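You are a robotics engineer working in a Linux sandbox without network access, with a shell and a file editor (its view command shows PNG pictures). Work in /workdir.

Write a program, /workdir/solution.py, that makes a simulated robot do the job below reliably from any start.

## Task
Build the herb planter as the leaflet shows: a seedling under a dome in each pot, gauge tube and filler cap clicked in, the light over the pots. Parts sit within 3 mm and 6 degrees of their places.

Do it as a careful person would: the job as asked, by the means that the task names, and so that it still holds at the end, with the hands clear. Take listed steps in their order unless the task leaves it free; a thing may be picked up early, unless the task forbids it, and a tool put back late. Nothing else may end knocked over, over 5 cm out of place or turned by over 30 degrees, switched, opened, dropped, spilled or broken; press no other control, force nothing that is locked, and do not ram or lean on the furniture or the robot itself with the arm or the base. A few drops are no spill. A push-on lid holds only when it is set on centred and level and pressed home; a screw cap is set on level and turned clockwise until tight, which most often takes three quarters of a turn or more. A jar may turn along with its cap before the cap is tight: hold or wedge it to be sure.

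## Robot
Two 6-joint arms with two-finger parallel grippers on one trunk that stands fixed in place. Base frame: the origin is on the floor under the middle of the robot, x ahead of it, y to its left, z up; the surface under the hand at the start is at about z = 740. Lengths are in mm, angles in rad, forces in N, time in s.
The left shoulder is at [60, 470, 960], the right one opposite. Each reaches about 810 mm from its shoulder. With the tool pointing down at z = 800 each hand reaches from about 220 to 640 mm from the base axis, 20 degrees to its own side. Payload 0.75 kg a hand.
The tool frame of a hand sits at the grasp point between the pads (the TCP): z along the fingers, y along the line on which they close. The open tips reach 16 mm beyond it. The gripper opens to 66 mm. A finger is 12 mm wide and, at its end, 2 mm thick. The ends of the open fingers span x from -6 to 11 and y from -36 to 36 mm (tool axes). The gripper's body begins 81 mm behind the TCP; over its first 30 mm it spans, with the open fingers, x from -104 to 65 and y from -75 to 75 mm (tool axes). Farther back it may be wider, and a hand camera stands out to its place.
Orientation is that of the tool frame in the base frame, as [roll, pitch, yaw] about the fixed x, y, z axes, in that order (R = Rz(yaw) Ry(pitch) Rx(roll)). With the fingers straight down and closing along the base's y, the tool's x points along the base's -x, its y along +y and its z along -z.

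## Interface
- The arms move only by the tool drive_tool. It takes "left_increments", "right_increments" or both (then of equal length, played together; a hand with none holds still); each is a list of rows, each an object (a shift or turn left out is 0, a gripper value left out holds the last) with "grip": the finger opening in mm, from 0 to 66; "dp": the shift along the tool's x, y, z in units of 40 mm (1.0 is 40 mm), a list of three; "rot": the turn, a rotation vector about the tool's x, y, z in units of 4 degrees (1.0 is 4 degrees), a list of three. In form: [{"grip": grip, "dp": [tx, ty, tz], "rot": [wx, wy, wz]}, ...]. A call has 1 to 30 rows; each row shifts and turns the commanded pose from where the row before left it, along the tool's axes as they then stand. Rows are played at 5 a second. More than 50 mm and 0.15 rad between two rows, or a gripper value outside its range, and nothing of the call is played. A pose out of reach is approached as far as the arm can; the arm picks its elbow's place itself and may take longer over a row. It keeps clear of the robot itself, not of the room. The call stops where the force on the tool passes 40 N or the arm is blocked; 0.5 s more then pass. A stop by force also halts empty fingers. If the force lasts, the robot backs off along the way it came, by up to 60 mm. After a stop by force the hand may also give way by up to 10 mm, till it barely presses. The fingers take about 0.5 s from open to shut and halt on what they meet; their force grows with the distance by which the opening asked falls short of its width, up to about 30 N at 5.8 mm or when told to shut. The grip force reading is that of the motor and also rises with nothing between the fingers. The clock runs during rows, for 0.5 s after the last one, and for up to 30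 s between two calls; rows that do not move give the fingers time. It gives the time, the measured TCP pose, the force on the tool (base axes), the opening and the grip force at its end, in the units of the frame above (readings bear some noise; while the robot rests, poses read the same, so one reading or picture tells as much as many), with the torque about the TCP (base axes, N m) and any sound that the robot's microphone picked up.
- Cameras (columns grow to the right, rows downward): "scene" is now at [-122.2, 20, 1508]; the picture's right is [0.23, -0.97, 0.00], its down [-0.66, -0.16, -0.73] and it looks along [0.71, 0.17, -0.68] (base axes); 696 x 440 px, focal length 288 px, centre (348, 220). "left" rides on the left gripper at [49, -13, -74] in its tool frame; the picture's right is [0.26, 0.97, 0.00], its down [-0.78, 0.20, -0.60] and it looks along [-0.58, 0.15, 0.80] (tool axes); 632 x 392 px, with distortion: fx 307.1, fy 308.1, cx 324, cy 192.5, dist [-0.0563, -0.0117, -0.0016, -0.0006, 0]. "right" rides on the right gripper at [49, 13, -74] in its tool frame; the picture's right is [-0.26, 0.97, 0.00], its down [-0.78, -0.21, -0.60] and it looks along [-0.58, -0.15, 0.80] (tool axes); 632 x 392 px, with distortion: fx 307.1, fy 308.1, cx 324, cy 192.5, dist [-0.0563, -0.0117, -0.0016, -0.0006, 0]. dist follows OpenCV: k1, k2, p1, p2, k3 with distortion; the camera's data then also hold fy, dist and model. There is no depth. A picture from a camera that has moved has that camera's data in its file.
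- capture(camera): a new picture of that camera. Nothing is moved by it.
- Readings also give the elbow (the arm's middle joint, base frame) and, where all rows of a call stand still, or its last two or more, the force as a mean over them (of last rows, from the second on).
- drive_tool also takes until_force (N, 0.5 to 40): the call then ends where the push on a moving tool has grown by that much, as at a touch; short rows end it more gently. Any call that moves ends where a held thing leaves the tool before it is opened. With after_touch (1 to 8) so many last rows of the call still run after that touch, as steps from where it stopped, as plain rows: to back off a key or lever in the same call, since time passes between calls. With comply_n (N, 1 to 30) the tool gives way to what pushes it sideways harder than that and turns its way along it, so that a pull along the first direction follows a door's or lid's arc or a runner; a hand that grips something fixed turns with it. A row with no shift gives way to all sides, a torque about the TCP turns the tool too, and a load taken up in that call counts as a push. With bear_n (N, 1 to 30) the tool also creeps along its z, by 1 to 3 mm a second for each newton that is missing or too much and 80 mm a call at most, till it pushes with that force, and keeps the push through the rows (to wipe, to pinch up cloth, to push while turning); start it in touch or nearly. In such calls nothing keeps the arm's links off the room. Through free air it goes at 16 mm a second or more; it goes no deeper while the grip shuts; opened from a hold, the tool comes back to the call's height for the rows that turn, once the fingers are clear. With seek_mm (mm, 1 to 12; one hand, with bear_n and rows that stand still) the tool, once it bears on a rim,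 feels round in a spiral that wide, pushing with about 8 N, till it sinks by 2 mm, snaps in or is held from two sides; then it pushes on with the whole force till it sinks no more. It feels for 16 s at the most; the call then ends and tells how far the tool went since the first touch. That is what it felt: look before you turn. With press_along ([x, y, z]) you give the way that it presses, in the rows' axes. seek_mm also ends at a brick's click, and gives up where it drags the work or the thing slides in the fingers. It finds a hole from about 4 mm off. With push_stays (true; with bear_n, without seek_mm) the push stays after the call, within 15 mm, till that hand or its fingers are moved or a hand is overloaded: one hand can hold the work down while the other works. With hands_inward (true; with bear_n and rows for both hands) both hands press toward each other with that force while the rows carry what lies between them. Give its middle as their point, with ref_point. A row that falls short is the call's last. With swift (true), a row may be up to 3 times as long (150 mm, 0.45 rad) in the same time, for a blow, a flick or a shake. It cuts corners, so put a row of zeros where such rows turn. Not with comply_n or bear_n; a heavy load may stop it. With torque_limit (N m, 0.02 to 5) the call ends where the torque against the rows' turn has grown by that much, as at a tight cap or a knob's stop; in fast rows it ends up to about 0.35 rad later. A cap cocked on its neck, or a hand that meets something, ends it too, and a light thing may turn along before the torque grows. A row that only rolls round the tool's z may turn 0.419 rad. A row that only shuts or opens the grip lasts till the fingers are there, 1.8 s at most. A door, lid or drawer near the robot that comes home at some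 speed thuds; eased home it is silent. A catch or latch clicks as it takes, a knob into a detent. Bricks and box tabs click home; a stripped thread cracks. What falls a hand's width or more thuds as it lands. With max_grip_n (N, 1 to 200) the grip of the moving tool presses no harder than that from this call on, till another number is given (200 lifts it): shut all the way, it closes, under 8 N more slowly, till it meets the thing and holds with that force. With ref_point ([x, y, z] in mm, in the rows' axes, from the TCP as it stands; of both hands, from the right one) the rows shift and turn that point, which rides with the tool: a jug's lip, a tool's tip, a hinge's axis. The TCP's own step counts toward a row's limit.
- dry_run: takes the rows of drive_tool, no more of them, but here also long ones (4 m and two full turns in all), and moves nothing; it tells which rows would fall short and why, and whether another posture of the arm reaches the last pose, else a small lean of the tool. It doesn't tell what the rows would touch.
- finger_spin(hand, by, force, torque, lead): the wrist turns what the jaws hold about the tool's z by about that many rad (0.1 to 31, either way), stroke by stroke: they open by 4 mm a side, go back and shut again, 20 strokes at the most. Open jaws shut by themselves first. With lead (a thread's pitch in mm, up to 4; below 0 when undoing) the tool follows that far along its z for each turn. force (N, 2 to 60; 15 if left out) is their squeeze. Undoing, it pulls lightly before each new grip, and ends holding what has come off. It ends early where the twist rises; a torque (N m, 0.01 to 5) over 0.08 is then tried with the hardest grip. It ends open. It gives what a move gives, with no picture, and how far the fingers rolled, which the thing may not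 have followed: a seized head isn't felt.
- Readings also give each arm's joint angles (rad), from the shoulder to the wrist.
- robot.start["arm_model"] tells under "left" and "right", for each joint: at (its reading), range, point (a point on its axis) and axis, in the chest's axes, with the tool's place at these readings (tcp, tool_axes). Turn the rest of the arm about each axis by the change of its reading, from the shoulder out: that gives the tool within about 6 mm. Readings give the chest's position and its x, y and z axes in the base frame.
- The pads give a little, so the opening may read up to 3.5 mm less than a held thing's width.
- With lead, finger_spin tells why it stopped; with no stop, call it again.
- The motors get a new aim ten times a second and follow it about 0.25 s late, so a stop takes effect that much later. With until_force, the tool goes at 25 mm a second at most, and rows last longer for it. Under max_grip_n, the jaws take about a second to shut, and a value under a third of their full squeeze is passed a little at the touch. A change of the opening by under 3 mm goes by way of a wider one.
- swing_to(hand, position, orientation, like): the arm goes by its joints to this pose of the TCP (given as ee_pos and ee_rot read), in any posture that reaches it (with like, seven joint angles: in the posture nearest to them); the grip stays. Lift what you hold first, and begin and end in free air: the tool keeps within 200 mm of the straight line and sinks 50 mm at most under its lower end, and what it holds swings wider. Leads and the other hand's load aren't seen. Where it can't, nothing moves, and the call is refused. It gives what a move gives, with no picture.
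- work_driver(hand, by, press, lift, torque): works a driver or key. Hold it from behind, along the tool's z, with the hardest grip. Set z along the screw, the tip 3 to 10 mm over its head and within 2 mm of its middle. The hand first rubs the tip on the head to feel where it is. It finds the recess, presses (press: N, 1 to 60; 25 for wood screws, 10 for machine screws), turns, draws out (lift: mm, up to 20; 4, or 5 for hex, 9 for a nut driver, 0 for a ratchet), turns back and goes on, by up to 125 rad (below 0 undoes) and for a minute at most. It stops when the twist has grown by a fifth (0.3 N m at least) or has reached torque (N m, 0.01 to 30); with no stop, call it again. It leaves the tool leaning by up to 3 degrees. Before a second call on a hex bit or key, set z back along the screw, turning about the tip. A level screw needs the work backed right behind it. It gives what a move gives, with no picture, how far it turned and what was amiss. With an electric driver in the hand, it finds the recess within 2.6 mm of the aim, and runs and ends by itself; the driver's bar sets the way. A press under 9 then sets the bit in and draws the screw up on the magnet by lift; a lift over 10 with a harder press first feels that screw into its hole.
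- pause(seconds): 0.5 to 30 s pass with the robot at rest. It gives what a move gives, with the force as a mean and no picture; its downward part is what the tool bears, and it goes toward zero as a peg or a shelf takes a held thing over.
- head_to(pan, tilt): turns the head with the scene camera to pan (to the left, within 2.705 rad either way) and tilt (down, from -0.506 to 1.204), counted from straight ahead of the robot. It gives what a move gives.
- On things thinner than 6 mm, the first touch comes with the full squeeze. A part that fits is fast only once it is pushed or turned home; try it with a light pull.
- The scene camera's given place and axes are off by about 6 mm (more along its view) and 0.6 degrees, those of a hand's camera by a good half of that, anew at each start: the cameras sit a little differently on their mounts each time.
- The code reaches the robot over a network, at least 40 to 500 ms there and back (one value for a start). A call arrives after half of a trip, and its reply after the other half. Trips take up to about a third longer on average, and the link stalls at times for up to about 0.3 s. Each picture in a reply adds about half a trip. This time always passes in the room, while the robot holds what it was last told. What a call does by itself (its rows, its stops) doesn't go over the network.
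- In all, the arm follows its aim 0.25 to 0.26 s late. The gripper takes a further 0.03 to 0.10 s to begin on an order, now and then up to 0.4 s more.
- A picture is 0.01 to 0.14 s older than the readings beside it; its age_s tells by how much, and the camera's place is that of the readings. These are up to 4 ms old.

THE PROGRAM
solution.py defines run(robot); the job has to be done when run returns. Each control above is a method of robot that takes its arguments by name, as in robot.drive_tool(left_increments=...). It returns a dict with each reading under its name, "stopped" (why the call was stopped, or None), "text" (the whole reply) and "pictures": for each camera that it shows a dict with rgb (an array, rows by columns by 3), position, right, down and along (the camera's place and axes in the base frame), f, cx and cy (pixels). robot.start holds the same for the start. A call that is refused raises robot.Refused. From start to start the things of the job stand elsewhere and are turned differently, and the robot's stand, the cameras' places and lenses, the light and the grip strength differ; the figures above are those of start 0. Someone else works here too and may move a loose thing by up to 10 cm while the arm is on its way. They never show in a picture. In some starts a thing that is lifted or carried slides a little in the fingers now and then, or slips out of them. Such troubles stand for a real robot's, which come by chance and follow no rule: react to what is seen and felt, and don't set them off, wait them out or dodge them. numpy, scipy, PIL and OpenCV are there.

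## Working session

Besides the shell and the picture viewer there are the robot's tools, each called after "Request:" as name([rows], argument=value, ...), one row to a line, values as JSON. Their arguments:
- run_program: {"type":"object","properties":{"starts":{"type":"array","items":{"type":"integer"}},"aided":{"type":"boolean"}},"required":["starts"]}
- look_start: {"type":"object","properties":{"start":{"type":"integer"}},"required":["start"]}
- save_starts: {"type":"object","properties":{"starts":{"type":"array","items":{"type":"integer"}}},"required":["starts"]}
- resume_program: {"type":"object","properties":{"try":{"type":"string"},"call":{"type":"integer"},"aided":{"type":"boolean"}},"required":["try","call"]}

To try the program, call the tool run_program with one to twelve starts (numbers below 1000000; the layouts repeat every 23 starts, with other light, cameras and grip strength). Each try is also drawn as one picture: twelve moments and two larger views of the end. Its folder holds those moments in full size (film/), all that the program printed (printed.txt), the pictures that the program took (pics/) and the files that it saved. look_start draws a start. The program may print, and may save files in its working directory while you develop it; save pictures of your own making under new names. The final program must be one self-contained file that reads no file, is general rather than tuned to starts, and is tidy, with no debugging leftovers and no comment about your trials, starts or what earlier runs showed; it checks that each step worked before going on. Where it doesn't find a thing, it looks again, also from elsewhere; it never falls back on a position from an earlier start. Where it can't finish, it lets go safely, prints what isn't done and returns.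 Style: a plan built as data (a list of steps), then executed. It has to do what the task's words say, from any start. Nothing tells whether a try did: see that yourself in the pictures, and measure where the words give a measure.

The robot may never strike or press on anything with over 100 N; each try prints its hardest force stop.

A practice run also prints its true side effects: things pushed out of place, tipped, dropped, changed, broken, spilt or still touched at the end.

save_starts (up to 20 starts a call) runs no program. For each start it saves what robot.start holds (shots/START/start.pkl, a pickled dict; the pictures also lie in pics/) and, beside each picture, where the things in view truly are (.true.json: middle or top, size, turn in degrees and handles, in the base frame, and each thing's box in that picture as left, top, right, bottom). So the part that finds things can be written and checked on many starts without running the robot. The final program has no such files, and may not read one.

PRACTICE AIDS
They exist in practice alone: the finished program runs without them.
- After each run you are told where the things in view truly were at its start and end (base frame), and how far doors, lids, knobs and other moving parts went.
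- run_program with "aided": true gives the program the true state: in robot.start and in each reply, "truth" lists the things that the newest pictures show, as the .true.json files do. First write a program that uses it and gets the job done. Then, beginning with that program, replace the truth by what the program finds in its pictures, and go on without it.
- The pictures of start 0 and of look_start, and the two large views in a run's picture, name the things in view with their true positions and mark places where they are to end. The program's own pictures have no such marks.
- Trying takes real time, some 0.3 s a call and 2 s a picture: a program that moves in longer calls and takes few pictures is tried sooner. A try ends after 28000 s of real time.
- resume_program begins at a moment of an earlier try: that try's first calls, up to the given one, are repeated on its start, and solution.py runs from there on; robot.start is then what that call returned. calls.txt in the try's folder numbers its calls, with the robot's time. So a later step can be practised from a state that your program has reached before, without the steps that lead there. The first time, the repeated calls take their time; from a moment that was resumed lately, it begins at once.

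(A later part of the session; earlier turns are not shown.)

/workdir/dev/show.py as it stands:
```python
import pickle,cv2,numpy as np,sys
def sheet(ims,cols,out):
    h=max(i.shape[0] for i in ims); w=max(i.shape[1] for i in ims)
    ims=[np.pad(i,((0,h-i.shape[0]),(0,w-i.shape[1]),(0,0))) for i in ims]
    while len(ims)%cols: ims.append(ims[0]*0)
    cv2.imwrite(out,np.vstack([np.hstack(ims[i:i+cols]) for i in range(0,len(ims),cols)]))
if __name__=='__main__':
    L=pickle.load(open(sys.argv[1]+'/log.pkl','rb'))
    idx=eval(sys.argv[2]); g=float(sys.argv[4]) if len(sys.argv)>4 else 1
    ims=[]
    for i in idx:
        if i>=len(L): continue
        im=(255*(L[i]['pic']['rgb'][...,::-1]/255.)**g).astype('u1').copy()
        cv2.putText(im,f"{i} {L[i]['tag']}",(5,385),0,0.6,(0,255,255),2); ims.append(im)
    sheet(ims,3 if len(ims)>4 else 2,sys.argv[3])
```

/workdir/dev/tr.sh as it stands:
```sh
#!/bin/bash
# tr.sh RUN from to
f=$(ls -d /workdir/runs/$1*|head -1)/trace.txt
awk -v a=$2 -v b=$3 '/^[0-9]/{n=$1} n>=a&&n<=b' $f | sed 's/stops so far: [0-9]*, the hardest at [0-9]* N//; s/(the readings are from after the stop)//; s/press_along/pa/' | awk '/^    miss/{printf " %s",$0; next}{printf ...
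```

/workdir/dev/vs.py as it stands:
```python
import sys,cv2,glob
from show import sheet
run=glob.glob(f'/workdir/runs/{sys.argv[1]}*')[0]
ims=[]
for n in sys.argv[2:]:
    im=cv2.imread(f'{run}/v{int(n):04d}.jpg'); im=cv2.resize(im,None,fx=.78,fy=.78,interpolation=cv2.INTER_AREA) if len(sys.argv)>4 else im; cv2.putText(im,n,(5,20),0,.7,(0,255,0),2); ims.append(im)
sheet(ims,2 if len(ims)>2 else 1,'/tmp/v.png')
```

View /tmp/v.png

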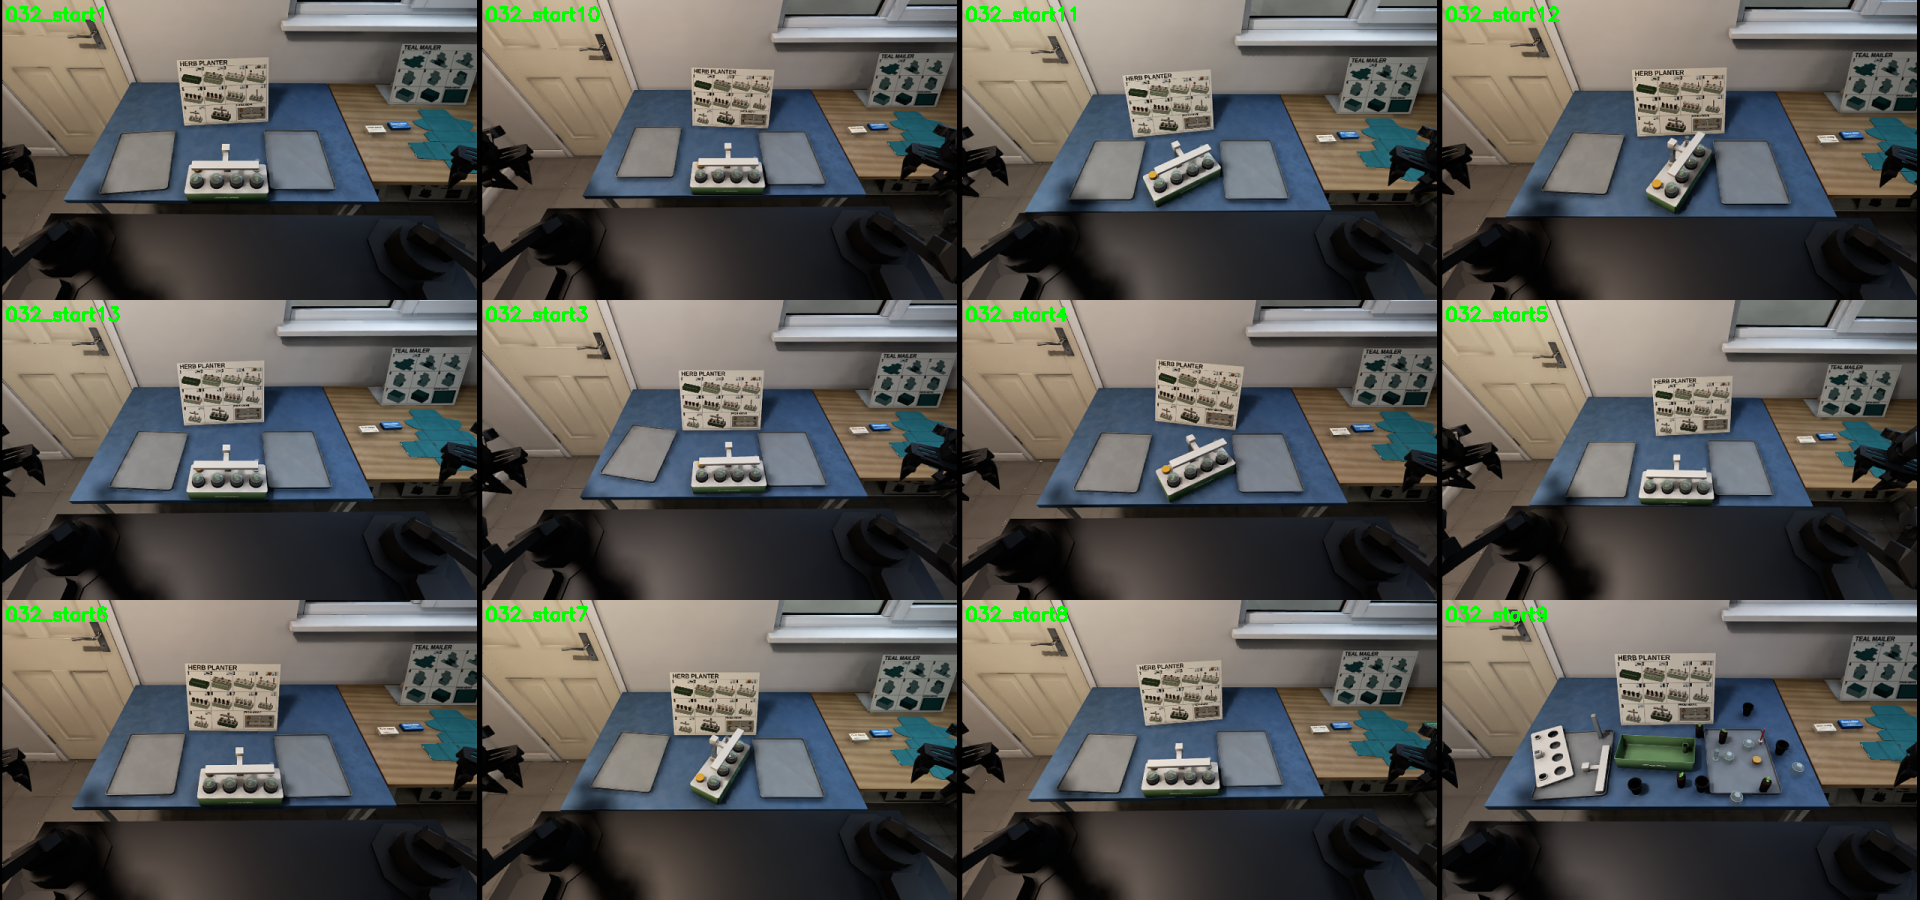

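```bash
cd /workdir/dev; ./tr.sh 033_start61 262 316 230 | grep -v "capture"; ./tr.sh 033_start55 190 215 230 | grep -v capture
```

```text
 refit gauge tube step [ 0. 0. -0.] [-0.6 -0. 0. ] doubt [0.1 0.1 0. ] [0.4 0.5 0.7] rating 1.02 seen 136 vs truth 
263 629s l 7 [429.5 -73.7 832.9] F [ 1.4 -1.1 3. ] gap 31.6 0.1 
264 631s l 7 [434.6 -73.8 832.7] F [ 0.9 -2.1 3.6] gap 31.6 0.0 miss [ 1.9 1.2 -1.7] [0.3 0. 0.3]
 refit gauge tube step [ 0. 0. -0.] [ 0.6 -0.8 0. ] doubt [0.1 0.1 0. ] [0.3 0.4 0.5] rating 1.04 seen 147 vs truth 
266 634s l 6 [434.8 -76.6 830. ] F [ 0.9 -0.6 2.4] gap 31.6 0.1 miss [ 1.4 -0.9 2.5] [-0.2 -0.1 0.1]
267 636s l 6 [433. -75.5 814.6] F [ 0.9 -0.4 2.7] gap 31.6 0.0 
 lowered [-0.7 0.1 -0.6]
268 638s l 6 [433.3 -74.9 799.6] F [0. 1.4 3. ] gap 31.6 0.1 
 lowered [-0.8 0.5 -0.6]
269 639s l 3 [433.5 -75.7 799.5] F [ 0.3 -1.8 2.7] gap 15.8 33.3 
270 642s l 9 [434.4 -77.5 819.4] F [ 1.1 -0.4 -5.2] gap 15.8 33.5 
271 647s l 18 [377.6 196.7 902. ] F [-0.1 -0.5 2.1] gap 15.8 32.6 
 load gauge tube step [ 0.1 1.8 -0.1] [-0.2 0.4 -0. ] doubt [0.7 0.5 0.9] [0.3 0.2 0.5] rating 1.03 seen 153 vs truth 
 refit deck step [0. 0. 0.1] [-0.6 -0.6 0. ] doubt [0.1 0.1 0.2] [0.4 0.2 0.3] rating 1.01 seen 195 vs truth 
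273 650s l 7 [418.9 238.9 896.2] F [-0.1 -0.5 3. ] gap 15.8 33.0 
274 652s l 7 [420.2 240.4 894.5] F [ 0.2 -1.1 1.9] gap 15.8 33.1 miss [0.4 1. 1.5] [-0.2 -0.1 0.4]
 load gauge tube step [-0.1 1.8 -0. ] [-0.3 0.2 0.1] doubt [0.7 0.4 0.9] [0.3 0.2 0.5] rating 1.07 seen 152 vs truth 
 refit deck step [ 0. 0. -0.1] [-0.1 -0.1 0. ] doubt [0.1 0.1 0.2] [0.5 0.2 0.5] rating 1.05 seen 99 vs truth 
276 654s l 6 [420.1 240.4 886.6] F [ 0.9 -1.4 3.5] gap 15.8 33.2 miss [ 0. 0.7 -0.7] [-0. -0.1 -0.1]
277 656s l 5 [420.5 239.5 877. ] F [ 1.2 -1.4 2.5] gap 15.8 33.2 
 lowered [ 0. -0.7 0.8]
278 658s l 5 [420.9 240.5 865.4] F [ 0.8 -0.4 2.3] gap 15.8 32.8 
 lowered [ 0.1 0.2 -0.3]
279 661s l 14 {'bear_n': 3.0, 'pa': [0.49, 0.05, 0.85]} [421.5 239.8 859.5] F [-0.9 -0.5 5.2] gap 15.8 33.4 
 touched [ 0.6 -1. 5.8]
280 663s l 6 [417.7 242.1 856.5] F [ 1.1 0.3 -0.5] gap 15.8 32.7 
 pressed 3.838772844297358 [-3.9 1.5 2.7]
281 666s l 9 [418. 242.1 854.7] F [ 3.9 -2.2 11.4] gap 15.8 33.0 heard: snap
 pressed 10 [-3.8 0.9 0.8]
282 667s l 3 [418.1 242.1 854.7] F [ 3.2 -1.2 12.4] gap 15.8 33.1 
 rested [-3.7 0.9 0.8]
283 668s l 3 [413.7 245. 846.4] F [ 0.7 -0.7 1.6] gap 24.8 0.1 
284 671s l 11 [415.3 244.5 886.2] F [ 0. 0.2 -5.2] gap 24.8 0.1 heard: pop
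285 672s l 0 {'position': [415.3, 244.5, 901.2], 'orientation': [3.13, 0.51, -3.08]} [411.2 248.6 886.8] F [ 0.8 -0.1 -4.5] gap 24.8 0.0 
 TROUBLE the gauge tube has popped out
286 675s l 10 [419. 246.3 933.9] F [ 1.1 -0.1 -4.8] gap 24.8 0.0 
287 676s l 0 {'position': [419.0, 246.3, 948.9], 'orientation': [3.09, 0.52, -3.12]} [415.4 248.9 934.8] F [-1.5 0.4 -3.7] gap 24.8 0.1 
 route 0.0 gauge tube True left tilt 0 q [0.59, 0.43, 1.67, -0.0, 1.05, -0.44] [0.59, 0.43, 1.67, -0.0, 1.05, -0.44]
288 680s l 14 [410. 239.5 926.6] F [ 0.4 -1.6 2.3] gap 24.8 0.0 
 refit gauge tube step [0. 0. 0.] [-0.8 2.4 0. ] doubt [0.1 0.1 0. ] [0.3 0.3 0.8] rating 1.13 seen 153 vs truth 
290 682s l 6 [421. 230.2 897. ] F [ 1.4 -1.3 2.9] gap 31.6 0.0 
291 684s l 7 [422.9 228.9 894. ] F [ 1. -0.2 2. ] gap 31.6 0.0 miss [ 1. -0. -0.4] [ 0.3 -0.3 0.1]
 refit gauge tube step [0. 0. 0.] [-0.2 -0.3 0. ] doubt [0.1 0.1 0. ] [0.2 0.2 0.7] rating 1.15 seen 183 vs truth 
293 687s l 6 [422.6 228.5 887.4] F [ 1.3 -1.1 2.6] gap 31.6 0.0 miss [ 0.7 -0.2 -0.1] [-0.1 -0.2 0. ]
294 689s l 6 [421.5 228.7 872.9] F [0.1 0.9 1.7] gap 31.6 0.0 
 lowered [-0.5 -0.1 -1. ]
295 691s l 6 [421.6 228.7 861.3] F [ 2.5 -0.6 3. ] gap 31.6 0.0 
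 lowered [-0.7 -0.4 1. ]
296 692s l 3 [422.2 228.6 860.9] F [0.6 0. 6.4] gap 15.6 32.7 heard: snap
297 695s l 9 [419. 229.5 880.3] F [-0.1 -0.2 -6.5] gap 15.4 33.2 
298 698s l 7 [421.3 227.1 906. ] F [ 3.9 -2.5 1.3] gap 15.0 32.8 
 load gauge tube step [-0.6 6.8 0.1] [-0.6 0.1 -1.9] doubt [0.3 0.3 1. ] [0.3 0.2 0.6] rating 1.14 seen 132 vs truth 
 refit deck step [0. 0. 0.] [0. 0. 0.] doubt [0.1 0.1 0.1] [0.2 0.3 0.5] rating 0.51 seen 278 vs truth 
 refit deck step [0. 0. 7.8] [ 9.6 -1.6 0. ] doubt [0.1 0.1 0.1] [0.2 0.3 0.7] rating 0.56 seen 212 vs truth 
 TROUBLE the deck is not where it was
300 701s l 3 [420.9 227.2 905.6] F [ 3.3 -2.2 0. ] gap 15.0 33.2 
301 704s l 10 [421.7 225.4 939.5] F [ 0.4 -0.1 -6.2] gap 14.8 32.6 
302 704s l 0 {'position': [421.7, 225.4, 954.5], 'orientation': [-3.04, 0.02, 2.12]} [417.8 228.1 944. ] F [-5.6 3.5 -3.7] gap 14.8 32.8 
303 709s l 21 [581. 259.6 820.5] F [ 0.2 -1.1 12.8] gap 15.9 33.2 
 TROUBLE something is in the way of the left hand
304 711s l 3 [580.7 259.3 820.2] F [-0.1 -0.8 12.1] gap 15.9 33.6 
305 714s l 10 [576.3 260.8 837. ] F [-0.5 -0.8 -4.3] gap 15.1 32.9 
306 714s l 0 {'position': [576.3, 260.8, 852.0], 'orientation': [-3.09, 0.05, -2.87]} [571.6 261.7 838.7] F [-6. 1.3 0.1] gap 15.1 33.5 
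307 716s l 7 [580. 261.7 816.2] F [-2.6 0.5 8.8] gap 15.4 33.2 
 TROUBLE something is in the way of the left hand
308 718s l 3 [580. 261.5 816.1] F [-2.4 0.1 8.6] gap 15.4 32.9 
309 720s l 10 [575.9 262.2 835.5] F [ 0. 0. -4.7] gap 14.8 33.4 
310 722s l 0 {'position': [575.9, 262.2, 850.5], 'orientation': [-3.09, 0.05, -2.87]} [571.9 263.1 838.7] F [-6.8 1.5 0. ] gap 14.8 33.1 
311 724s l 7 [579.7 260.1 815.5] F [ 2.5 -1.5 9.2] gap 15.1 33.2 
 load gauge tube step [ 1.8 -3.9 0.1] [-0.5 0.1 -0.9] doubt [0.3 0.4 1. ] [0.4 0.2 0.8] rating 0.92 seen 115 vs truth 
313 729s l 19 [581.2 261.6 817.5] F [-2.1 0.7 11.5] gap 15.4 33.2 miss [1.9 0.7 5.2] [ 0. -0.6 -0.4]
314 730s l 4 [573.2 247.4 807.6] F [-6.7 -1.7 10.3] gap 14.8 32.9 
 lowered [ -6.9 -13.6 -2.4]
315 732s l 6 [575. 247.6 807.3] F [-11.9 -0.9 16.7] gap 14.8 32.8 
 TROUBLE something is in the way of the left hand
316 734s l 3 [575.3 247.7 807.3] F [-11.6 -2.2 17.1] gap 14.8 33.4 

 load filler cap step [-0.5 1.6 0.1] [0.6 0.2 2.1] doubt [0.9 0.3 0.9] [0.2 0.2 0.4] rating 0.75 seen 69 vs truth 
 refit deck step [ 0. 0. -0.2] [0.3 0.1 0. ] doubt [0.1 0.1 0.2] [0.4 0.3 0.4] rating 0.85 seen 135 vs truth 
191 431s r 7 [366.4 166.6 851.2] F [1.8 0.5 2.6] gap 32.3 28.1 miss [0.7 2. 7.9] [ 0.8 -0.2 -0.1]
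192 433s r 6 [365.1 165.2 841.6] F [-2.9 -4.6 1.9] gap 32.3 28.3 miss [-0.8 -0.1 -2.6] [-0.3 -0.1 0.2]
193 435s r 7 [365.8 164.4 840.8] F [-3. -6.2 0. ] gap 32.3 28.2 miss [ 0.2 -0.7 -2.1] [-0.2 0.1 -0. ]
194 437s r 7 [365.7 165.3 841.8] F [ 0.5 -0.1 1.5] gap 32.3 27.6 miss [-0.1 0.7 -0.5] [ 0.2 0.3 -0.1]
195 441s r 14 {'bear_n': 3.0, 'pa': [0.66, 0.08, 0.75]} [366.3 167.7 839.5] F [-0.5 -2.2 5.4] gap 32.3 28.2 
 touched [1. 2.9 8.7]
196 444s r 12 [364.7 163.1 834.2] F [1.7 3.4 8.6] gap 32.3 27.6 
 pressed 8.0 [-1.6 -2. 3.4]
197 446s r 8 [365. 163.5 832.8] F [ 2.5 6.3 15.2] gap 32.3 27.6 heard: snap
 pressed 10 [-1.1 -1.6 2. ]
198 447s r 3 [365.2 163.6 832.8] F [-4.9 -9.7 15.3] gap 32.3 28.0 
 rested [-1. -1.5 1.9]
199 448s r 3 [365.1 161.7 825.3] F [-3.2 -6.4 -0.6] gap 42.2 0.0 | stopped in row 1 (right hand): the force on the tool passed its limit at 40 N ; the commanded pose is now the measured one
 TROUBLE the right hand stopped: stopped in row 1 (right hand): the force on the tool passed its limit at 40 N ; the commanded pose is now the measured one
200 450s r 10 [368.9 165.8 866.8] F [ 0.4 2.9 -4.2] gap 45.2 0.0 
201 451s r 0 {'position': [368.9, 165.8, 881.8], 'orientation': [-3.07, 0.71, -2.06]} [367.3 161.7 864.3] F [-4. -8.7 -0.9] gap 45.2 0.1 
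 route 0.1 filler cap True left tilt 0 q [0.77, 0.5, 1.65, 0.02, 1.0, -0.33] [0.78, 0.5, 1.66, -0.0, 0.98, -0.3]
202 458s r 29 [ 162.6 -565.7 1020.7] F [ 2.7 -0.3 0.9] gap 45.2 0.2 
203 462s l 19 [364.7 173.3 895.4] F [ 0.6 -0.4 1.9] gap 33.4 0.0 
 refit filler cap step [ 0. 0. -0.] [0.8 1.2 0. ] doubt [0.1 0.1 0. ] [0.2 0.2 0.6] rating 1.00 seen 64 vs truth 
205 465s l 6 [376. 159.5 852. ] F [-1.6 2.9 1.5] gap 49.4 0.0 
206 467s l 7 [380.4 155.4 854.3] F [-0.1 0.4 2.5] gap 49.4 0.1 miss [2.2 0.1 0.9] [ 0.1 -0.4 -0.2]
 refit filler cap step [ 0. 0. -0.] [ 0.3 -0.5 0. ] doubt [0.1 0.1 0. ] [0.1 0.1 0.4] rating 0.97 seen 79 vs truth 
208 469s l 6 [378.3 153.7 846.4] F [0.3 0.5 2.6] gap 49.4 0.1 miss [-0.2 -1.1 0.1] [-0.2 0. 0.2]
209 470s l 5 [378.3 153.7 838.3] F [ 0.4 -1.1 2. ] gap 49.4 0.0 
 lowered [-0.1 -1.1 0.5]
210 472s l 5 [377.6 154.5 829.1] F [ 0.8 -1.2 2.6] gap 49.4 0.1 
 lowered [-0.8 -0.2 -0. ]
211 474s l 3 [378.4 154.8 828.9] F [ 1.5 -2.3 9.1] gap 32.7 28.1 
212 476s l 9 [377.7 155.9 849.7] F [ 0.8 -0.1 -4.3] gap 32.7 28.0 heard: pop | 
213 478s l 6 [377.7 158.8 852.5] F [ 2.2 -0.2 1.5] gap 32.7 28.1 
 load filler cap step [-0.3 -0.1 0. ] [0.1 0.2 2.1] doubt [0.9 0.7 1. ] [0.2 0.2 0.4] rating 0.96 seen 53 vs truth 
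 refit deck step [0. 0. 0.9] [ 1.1 -0.6 0. ] doubt [0.1 0.1 0.1] [0.2 0.1 0.3] rating 0.99 seen 170 vs truth 
215 481s l 6 [376.8 158.4 850.7] F [1. 0.2 2.7] gap 32.7 28.0 
```

```bash
cd /workdir/dev; ./tr.sh 033_start65 149 182 200 | grep -v "capture" | tail -32;  ./tr.sh 033_start66 76 106 200 | grep -v "capture"; grep -h "fit_seated deck" /workdir/runs/03[23]*/trace.txt | cut -c1-140
```

```text
159 421s l 9 [489.9 420. 800.1] F [ 0.5 -0.6 -6.1] gap 25.3 32.1 
160 428s l 28 [299.9 -34.9 923.2] F [-1. 1.1 0.3] gap 25.3 32.6 
 load deck step [ 0.4 -0.3 -0.1] [-0.2 0.3 -0.7] doubt [0.2 0.1 0.1] [0.1 0.1 0.2] rating 0.97 seen 309 vs truth 
 refit trough step [0. 0. 0.1] [0.2 0. 0. ] doubt [0.1 0.1 0.2] [0.5 3. 1. ] rating 0.88 seen 54 vs truth 
162 432s l 10 [385.9 53.2 845.7] F [ 1.8 -2.8 1.2] gap 25.3 32.1 
163 434s l 7 [388.6 50.2 851.2] F [ 1.5 -2.4 0.3] gap 25.3 31.8 miss [1.5 0.2 1.4] [-0.1 -0.4 -0.1]
 load deck step [ 0.3 -0.4 -0.1] [-0.2 0.3 -0.6] doubt [0.2 0.1 0.1] [0.1 0.1 0.2] rating 0.92 seen 309 vs truth 
 refit trough step [0. 0. 0.] [0. 0. 0.] doubt [0.1 0.1 0.3] [0.6 1. 0.7] rating 0.52 seen 21 vs truth 
165 437s l 6 [387.2 49.9 842.5] F [-3. 2.9 -0.4] gap 25.3 31.8 miss [-0.2 -0.4 1.3] [-0.2 -0.1 0.3]
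166 440s l 14 {'bear_n': 3.0, 'pa': [-0.04, -0.02, 1.0]} [387.9 49.7 831.4] F [-3.8 5.5 3.1] gap 25.3 31.9 
 touched [ 0.4 -0.4 2.7]
167 442s l 4 [386.7 50.8 831.3] F [-4. 4.3 -1.1] gap 25.3 32.1 
 rested [-1. 0.9 2.8]
168 443s l 3 [386.4 50.5 831.3] F [ 0.3 1.5 -0.6] gap 33.5 0.0 
169 446s l 9 [386.5 49.1 858.5] F [ 1.1 -1. -3.9] gap 33.5 0.1 
170 446s l 0 {'position': [386.5, 49.1, 873.5], 'orientation': [3.12, -0.03, -1.52]} [383.6 53. 860.6] F [-3.8 4.1 -0.9] gap 33.5 0.0 
171 449s l 10 [ 392.9 37.8 1028.6] F [ 9.3 -9.9 4.1] gap 33.5 0.0 
 refit trough step [ 0. 0. -0.2] [-3.7 -0.1 0. ] doubt [0.1 0.1 0.2] [0.5 1.2 0.9] rating 0.98 seen 52 vs truth 
 fit_seated deck step [ 0. 0.2 -0.1] [3.4 0.8 1.1] doubt [0.3 0.6 0.1] [0.3 0.2 0.7] rating 1.06 seen 327 vs truth 
 verdict deck rating 1.06 False
173 455s l 21 [ 386.8 67.6 1009.9] F [ 7.3 -8.8 2.2] gap 65.9 0.1 
174 460s l 21 [378.2 101.4 988.9] F [ 6.7 -6.9 2. ] gap 65.9 0.0 
176 464s l 16 [295.9 93.5 992.1] F [ 4.3 -6.6 2.2] gap 65.9 0.0 
178 468s l 13 [ 280. 31.1 1001. ] F [ 0.7 -0.7 2. ] gap 65.9 0.0 
 refit trough step [ 0. 0. -0.3] [3.9 1.9 0. ] doubt [0.1 0.1 0.1] [0.2 0.3 0.4] rating 0.81 seen 342 vs truth 
 fit_seated deck step [0.2 0.3 0.4] [-0.8 -1.1 0.7] doubt [0.1 0.3 0.1] [0.1 0.1 0.2] rating 1.00 seen 1181 vs truth 
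 verdict deck rating 1.00 True
 CHECKPOINT deck 179
 route 0.0 float True right tilt 0 q [0.24, 0.69, 1.29, -0.0, 1.16, 0.24] [0.9, 0.74, 1.19, 0.0, 1.21, 0.63]
180 476s l 21 [ 175.8 559. 1015.3] F [3.3 1.2 1.4] gap 65.9 0.1 
181 481s r 17 [ 541.5 -348.2 900.3] F [-2.5 -0.8 0.5] gap 57.0 0.0 
 refit float step [ 0. 0. -0.] [0.2 1.1 0. ] doubt [0.1 0.1 0. ] [0.4 0.2 0.9] rating 1.03 seen 57 vs truth 

 load deck step [0.4 0.2 0. ] [-0.6 -0.2 0.1] doubt [0.2 0.1 0.1] [0.1 0.1 0.2] rating 0.95 seen 310 vs truth 
 refit trough step [0. 0. 0.6] [-0.3 -2.3 0. ] doubt [0.1 0.1 0.1] [0.2 0.4 0.4] rating 0.87 seen 130 vs truth 
77 186s l 10 [365.3 80.2 850.8] F [-2.5 3. 0.1] gap 25.5 26.0 
78 188s l 7 [371.2 74.6 853.4] F [-1.7 1.7 -0.6] gap 25.5 25.9 miss [ 2.7 -0.8 0.5] [-0.3 -0.4 0.2]
 load deck step [0.4 0.2 0. ] [-0.6 -0.2 0.1] doubt [0.2 0.1 0.1] [0.1 0.1 0.2] rating 0.94 seen 310 vs truth 
 refit trough step [0. 0. 0.] [0. 0. 0.] doubt [0.1 0.1 0.3] [0.7 0.2 0.3] rating 0.60 seen 39 vs truth 
80 191s l 6 [369.2 73.8 847.3] F [ 1.4 -1.2 0.6] gap 25.5 26.1 miss [ 0.5 -1.6 2.9] [-0.3 -0.3 0.2]
81 193s l 7 [368.9 76.8 841.4] F [-3.9 5.4 -1.8] gap 25.5 25.8 miss [-0.5 2.1 -3.8] [ 0.4 0.4 -0.3]
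82 195s l 7 [369.8 75.3 846.5] F [ 0.3 -1.5 0.6] gap 25.5 26.0 miss [ 1.2 -0.7 3.2] [-0.3 -0.3 0.2]
83 197s l 7 [368.3 74.4 843.3] F [-1.4 2.6 -0.2] gap 25.5 26.0 miss [-1.2 -0.6 -2.3] [ 0.2 0.1 -0.1]
84 199s l 7 [368.6 74.3 843.8] F [ 1.7 -2.6 0.7] gap 25.5 26.1 miss [-0.2 -0.6 -0.1] [-0.2 0.2 0.1]
85 201s l 7 [369.4 74.9 847.1] F [ 0.3 -0.1 0.9] gap 25.5 26.0 miss [0.8 0.1 2.9] [ 0. -0.3 -0. ]
86 203s l 7 [370.2 74.5 846.6] F [ 1.9 -0.7 0.1] gap 25.5 25.7 miss [ 1. -0.7 0.9] [-0.2 -0.3 -0.2]
87 206s l 14 {'bear_n': 3.0, 'pa': [0.1, -0.06, 1.0]} [369.2 73.2 838.9] F [0. 0.3 4.3] gap 25.5 25.7 
 touched [-0. -2.4 7.1]
88 208s l 5 [368.8 74.2 839.2] F [-3.6 3.6 3.1] gap 25.5 25.9 
 pressed 3.7026130475008907 [-0.3 -1.1 7.1]
89 209s l 4 [368.7 74.5 839.4] F [0.1 0.1 0.5] gap 25.5 26.2 
 rested [-0.4 -0.7 7.3]
90 211s l 7 [367.2 74.1 851.6] F [ 0.2 0.5 -6.1] gap 25.5 25.6 
91 213s l 7 [371.4 70.4 870.3] F [ 1.1 -1.5 1.1] gap 25.5 26.0 miss [ 3.4 -6. 18.4] [-1.6 -1.3 0.1]
 load deck step [-0.1 0.2 0. ] [-0.6 -0.3 0. ] doubt [0.2 0.1 0.1] [0.1 0.1 0.2] rating 0.93 seen 312 vs truth 
 refit trough step [0. 0. 0.] [0. 0. 0.] doubt [0.1 0.1 0.3] [1. 0.2 0.4] rating 0.59 seen 33 vs truth 
93 216s l 6 [369.3 76.9 846.3] F [-0.4 0.1 0.9] gap 25.5 25.2 miss [0.5 1.6 2. ] [-0.3 -0.1 0. ]
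94 218s l 7 [369.2 75.1 846.3] F [ 0.2 -2.1 1.7] gap 25.5 26.2 miss [ 0.2 -0.1 1.5] [ 0.2 0. -0.2]
95 222s l 14 {'bear_n': 3.0, 'pa': [0.09, -0.06, 1.0]} [369.8 73.4 839.2] F [-1. 2.2 4.5] gap 25.5 26.2 
 touched [ 0.6 -2. 7.4]
96 223s l 5 [369.1 74. 839.2] F [ 0.3 -1.9 3.7] gap 25.5 25.4 
 pressed 3.7071112695845607 [ 0. -1.2 7.2]
97 225s l 4 [368.5 75.2 839.5] F [-1.9 1.4 0.7] gap 25.5 25.5 
 rested [-0.5 0.2 7.3]
98 227s l 7 [367. 73.9 852.2] F [ 0.7 -0.9 -5.1] gap 25.5 25.7 
99 229s l 7 [372.2 72.6 870.3] F [-0.1 -0.3 -0.1] gap 25.5 25.7 miss [ 4.1 -3.5 18.4] [-1.4 -1.2 -0.1]
 load deck step [-0.7 0.3 0. ] [-0.6 -0.3 -0. ] doubt [0.2 0.1 0.1] [0.1 0.1 0.2] rating 0.91 seen 310 vs truth 
 refit trough step [0. 0. 0.] [0. 0. 0.] doubt [0.1 0.1 0.3] [0.8 0.2 0.3] rating 0.67 seen 27 vs truth 
101 232s l 6 [369.6 73.8 846.1] F [ 0.5 -0.5 1.2] gap 25.5 25.7 miss [ 0.1 -1.5 2. ] [-0.4 -0.1 0.3]
102 234s l 7 [369.3 75.4 842.6] F [-2.4 2.6 -1.3] gap 25.5 26.7 miss [-0.5 0.7 -2.1] [ 0.3 0.1 -0.1]
103 236s l 7 [370.3 74.9 843. ] F [ 0.7 -1.1 0. ] gap 25.5 26.3 miss [ 0.6 -0.3 -0.8] [-0. -0. -0.1]
104 239s l 14 {'bear_n': 3.0, 'pa': [0.09, -0.05, 1.0]} [370.8 73.6 838.9] F [-1.4 2.1 3.7] gap 25.5 26.2 
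 touched [ 0.9 -2. 7.5]
105 240s l 5 [370.4 74.1 839. ] F [ 2. -1.5 3.1] gap 25.5 26.1 
 pressed 3.7147248103149 [ 0.6 -1.3 7.4]
106 242s l 4 [368.8 75.4 839.5] F [-0.7 1.5 0.1] gap 25.5 25.8 
 rested [-1.1 0.4 7.5]
    fit_seated deck step [-0.3  0.1 -0.1] [ 0.7 -2.8 -0.6] doubt [0.3 0.6 0.1] [0.3 0.2 0.7] rating 1.04 seen 317 vs truth [ 6.1 -3.1  3.4]
    fit_seated deck step [0.1 0.5 0. ] [-2.1 -0.5 -0.3] doubt [0.3 0.7 0.1] [0.2 0.2 0.6] rating 1.07 seen 339 vs truth [1.4 2.3 3.7]
    fit_seated deck step [0.  0.3 0. ] [-1.1 -1.3  0.3] doubt [0.5 0.6 0.1] [0.3 0.3 0.7] rating 1.03 seen 284 vs truth [1.8 1.  4.3]
    fit_seated deck step [ 0.1  0.4 -0.3] [ 2.  -0.2 -0.5] doubt [0.4 0.3 0.2] [0.2 0.3 0.5] rating 0.96 seen 351 vs truth [-5.3  2.   3.5]
    fit_seated deck step [-0.   0.2  0. ] [-0.4  1.6 -0.9] doubt [0.3 0.6 0.1] [0.3 0.2 0.5] rating 1.05 seen 378 vs truth [ 0.2 -2.8  3.1]
    fit_seated deck step [-0.2 -0.2 -0.3] [-2.1 -1.6 -0.5] doubt [0.3 0.4 0.2] [0.4 0.2 0.4] rating 0.91 seen 432 vs truth [ 1.4 -1.2  3.5]
    fit_seated deck step [-0.1  0.4 -0. ] [-2.8  1.9 -0.3] doubt [0.4 0.5 0.1] [0.3 0.3 0.7] rating 1.00 seen 307 vs truth [2.1 3.  3.7]
    fit_seated deck step [-0.   0.1  0. ] [-0.6 -2.6 -0.7] doubt [0.3 0.5 0.1] [0.3 0.2 0.4] rating 1.04 seen 462 vs truth [-3.2 -1.2  3.3]
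    fit_seated deck step [ 0.1  0.5 -0. ] [1.4 2.5 0.1] doubt [0.3 0.6 0.1] [0.2 0.4 0.7] rating 0.99 seen 292 vs truth [-2.2 -0.4  4.1]
    fit_seated deck step [ 0.2  0.  -0.1] [ 2.   1.7 -0.3] doubt [0.3 0.3 0.2] [0.3 0.4 0.5] rating 0.95 seen 347 vs truth [ 2.1 -0.5  3.7]
    fit_seated deck step [-0.3  0.1 -0.7] [ 0.2 -3.9  1.1] doubt [0.3 0.6 0.2] [0.3 0.3 0.8] rating 1.00 seen 314 vs truth [-1.1  1.8  5.1]
    fit_seated deck step [0.  0.5 0.2] [ 0.7  2.2 -0.4] doubt [0.1 0.3 0.1] [0.1 0.1 0.2] rating 0.95 seen 1203 vs truth [-1.5  2.1  3.6]
    fit_seated deck step [0.3 0.1 0.3] [-1.1  2.7  0.1] doubt [0.3 0.6 0.1] [0.2 0.3 0.7] rating 1.02 seen 295 vs truth 
    fit_seated deck step [0.2 0.2 0.2] [-1.3  2.  -0.1] doubt [0.4 0.3 0.2] [0.2 0.3 0.6] rating 0.84 seen 389 vs truth 
    fit_seated deck step [-0.   0.4 -0. ] [-1.1  2.6 -0.8] doubt [0.3 0.6 0.1] [0.2 0.3 0.7] rating 1.04 seen 291 vs truth 
    fit_seated deck step [ 0.2  0.2 -0.5] [-0.4  1.2 -0.9] doubt [0.4 0.3 0.2] [0.2 0.3 0.6] rating 0.94 seen 368 vs truth 
    fit_seated deck step [-0.2  0.2 -0. ] [-4.1  1.7 -0.2] doubt [0.3 0.5 0.2] [0.4 0.2 0.7] rating 1.01 seen 316 vs truth 
    fit_seated deck step [0.  0.2 0.2] [-0.8 -1.7 -0.6] doubt [0.2 0.2 0.1] [0.1 0.1 0.2] rating 1.02 seen 1126 vs truth 
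    fit_seated deck step [ 0.1  0.1 -0.4] [ 4.5  1.2 -0.5] doubt [0.4 0.3 0.2] [0.2 0.4 0.4] rating 0.98 seen 385 vs truth 
    fit_seated deck step [ 0.   0.2 -0.1] [ 1.   0.6 -0.8] doubt [0.3 0.1 0.1] [0.1 0.1 0.2] rating 1.04 seen 1195 vs truth 
    fit_seated deck step [0.  0.1 0. ] [ 1.4 -0.1 -0.2] doubt [0.4 0.5 0.1] [0.3 0.3 0.7] rating 1.04 seen 296 vs truth 
    fit_seated deck step [-0.   0.6  0.1] [ 0.5  3.3 -0.1] doubt [0.3 0.6 0.1] [0.2 0.4 0.7] rating 0.99 seen 302 vs truth 
    fit_seated deck step [ 0.   0.2 -0.1] [3.4 0.8 1.1] doubt [0.3 0.6 0.1] [0.3 0.2 0.7] rating 1.06 seen 327 vs truth 
    fit_seated deck step [0.2 0.3 0.4] [-0.8 -1.1  0.7] doubt [0.1 0.3 0.1] [0.1 0.1 0.2] rating 1.00 seen 1181 vs truth 
    fit_seated deck step [-0.1  0.1 -1. ] [-1.5  1.1  1.9] doubt [0.6 0.3 0.1] [0.2 0.3 0.6] rating 1.06 seen 343 vs truth 
    fit_seated deck step [ 0.   0.2 -0. ] [ 0.7  1.2 -0. ] doubt [0.4 0.5 0.1] [0.3 0.3 0.7] rating 1.03 seen 283 vs truth 
    fit_seated deck step [0.1 0.5 0. ] [-1.9  2.1 -0.5] doubt [0.3 0.6 0.1] [0.2 0.4 0.7] rating 0.98 seen 304 vs truth 
```

```bash
cd /workdir/dev; for d in /workdir/runs/03[23]*; do echo -n "$(basename $d): "; awk '/CHECKPOINT site_trough/{f=1} /CHECKPOINT deck/{f=0} f&&/touched|rested/{printf "%s ", $0} f&&/refit trough/{match($0,/seen [0-9]+/); printf "%s ", substr($0,RSTART,RLENGTH)}' $d/trace.txt | tr -s ' ' | cut -c1-260; echo; done; ./tr.sh 033_start65 182 250 200 | grep -v "capture" | grep -E "touched|pressed|rested|refit deck|load|CHECK|verdict"
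```

```text
032_start1: seen 53 seen 19 touched [ 0.1 0.1 -0.4] rested [-0.4 1.1 0.1] seen 78 

032_start10: seen 148 seen 7 touched [ 1.2 -2.3 1.8] rested [-0.1 -0.5 2.8] seen 48 

032_start11: seen 144 seen 4 touched [-0.6 0.2 0.7] rested [-0.7 0.2 0.7] seen 40 

032_start12: seen 46 seen 23 touched [ 0.7 -1.1 1.2] rested [-0.3 -0.2 1. ] seen 117 

032_start13: seen 114 seen 32 touched [ 0.2 -0.6 -0.1] rested [-0.4 -0.3 0. ] seen 80 

032_start3: seen 111 seen 14 touched [ 0.1 -1.8 2.6] rested [-0.1 -1.4 2.2] seen 88 

032_start4: seen 99 seen 4 touched [ 0.3 -0.8 3. ] rested [-1.7 1. 2.5] seen 40 

032_start5: seen 112 seen 21 touched [ 0.7 -1.5 4. ] rested [-0.9 0.6 1.5] seen 104 

032_start6: seen 169 seen 0 touched [-0.2 -1.5 1.7] rested [-1.2 -0.2 1.7] seen 19 

032_start7: seen 48 seen 18 touched [2.2 0. 0.6] rested [2. 0. 0.6] seen 112 

032_start8: seen 124 seen 22 touched [-0.5 -2.2 0.1] rested [-0.7 -1.8 0.4] seen 37 seen 261 

032_start9: 
033_start46: seen 167 seen 4 touched [-0.2 -1.6 0.3] rested [-1.2 -0.7 1.5] seen 15 

033_start48: seen 57 seen 19 touched [ 1.2 -1.4 0.8] rested [-0.1 -0.3 1.2] seen 120 

033_start55: seen 172 seen 8 touched [ 0.3 -0.8 -0.9] rested [-0.5 0.1 -0.5] seen 21 

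033_start60: seen 124 seen 21 touched [1. 0.4 1.4] rested [-0.2 1.3 -0.2] seen 113 

033_start61: seen 125 seen 8 touched [ 0.7 -1.3 1.6] rested [-0.2 -0. 1.2] seen 71 seen 368 

033_start62: seen 144 seen 6 touched [ 1.1 -0.8 0.3] rested [ 0.6 -0.3 0.2] seen 77 seen 195 

033_start63: seen 161 seen 9 touched [ 0.1 -1.3 8.7] rested [-1. 0.3 6.8] seen 19 touched [ 0.3 -1. 2.5] rested [-0.7 0.3 2.2] seen 24 

033_start64: seen 183 seen 8 touched [0.3 0.2 0.8] rested [0. 0.6 0.9] seen 25 

033_start65: seen 54 seen 21 touched [ 0.4 -0.4 2.7] rested [-1. 0.9 2.8] seen 52 seen 342 

033_start66: seen 130 seen 39 touched [-0. -2.4 7.1] rested [-0.4 -0.7 7.3] seen 33 touched [ 0.6 -2. 7.4] rested [-0.5 0.2 7.3] seen 27 touched [ 0.9 -2. 7.5] rested [-1.1 0.4 7.5] seen 33 touched [ 0.6 -3.1 7.7] rested [ 0. -2.3 7.3] seen 29 touched [-0.2 -2.1 7.6] reste

033_start67: seen 144 seen 7 touched [ 0.3 -1. -0.7] rested [-1.1 0.1 -0.6] seen 22 

033_start68: seen 105 seen 6 touched [ 0. -0.1 1.2] rested [-0.9 0.7 0.9] seen 41 

 load float step [ 0.4 -1.3 0.1] [0.6 0.3 0.8] doubt [0.3 0.7 1. ] [1. 0.3 1.4] rating 0.95 seen 55 vs truth 
 refit deck step [0. 0. 0.3] [-0.7 -1. 0. ] doubt [0.1 0.1 0.1] [0.1 0.1 0.3] rating 1.01 seen 385 vs truth 
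 load float step [ 0.1 -1. 0. ] [0.5 0.1 0.3] doubt [0.3 0.7 1. ] [0.9 0.3 1.3] rating 0.97 seen 55 vs truth 
 refit deck step [ 0. 0. -0.] [ 0. -0.2 0. ] doubt [0.1 0.1 0.1] [0.2 0.2 0.3] rating 0.95 seen 205 vs truth 
 touched [-0.6 -0.2 2.5]
 rested [-1.3 -1.4 2.2]
 refit deck step [ 0. 0. -0.1] [0.3 0.5 0. ] doubt [0.1 0.1 0.1] [0.1 0.1 0.2] rating 0.94 seen 258 vs truth 
 verdict float rating 0.74 True
 CHECKPOINT float 206
 load filler cap step [ 0.1 0.1 -0. ] [ 0.2 -0.1 0.5] doubt [0.8 0.6 1. ] [0.2 0.2 0.3] rating 1.02 seen 52 vs truth 
 load filler cap step [-0.2 -1.7 0.1] [-0.2 -0.1 -0.8] doubt [0.8 0.3 0.9] [0.2 0.2 0.4] rating 0.85 seen 67 vs truth 
 refit deck step [ 0. 0. -0.2] [-0.8 -0.1 0. ] doubt [0.1 0.1 0.2] [0.3 0.1 0.2] rating 0.93 seen 143 vs truth 
 load filler cap step [-0.1 -1.6 0.1] [-0.1 -0.1 -0.9] doubt [0.8 0.3 0.9] [0.2 0.2 0.5] rating 0.82 seen 67 vs truth 
 refit deck step [ 0. 0. -0.] [0. 0.3 0. ] doubt [0.1 0.1 0.2] [0.4 0.2 0.3] rating 0.96 seen 133 vs truth 
 touched [-0.3 -0.2 6. ]
 pressed 8.0 [-1.9 -2.9 5.3]
 rested [-1.6 -1.7 5.1]
 load filler cap step [-0.3 -2.5 0.1] [ 0.2 0. -1.3] doubt [0.8 0.3 0.9] [0.2 0.2 0.4] rating 0.96 seen 68 vs truth 
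 refit deck step [ 0. 0. -0.1] [ 0.3 -0.1 0. ] doubt [0.1 0.1 0.2] [0.5 0.3 0.4] rating 0.88 seen 133 vs truth 
```

```bash
cd /workdir/dev; python vs.py 033_start65 161 164 172 179
```

```text
(no output)
```

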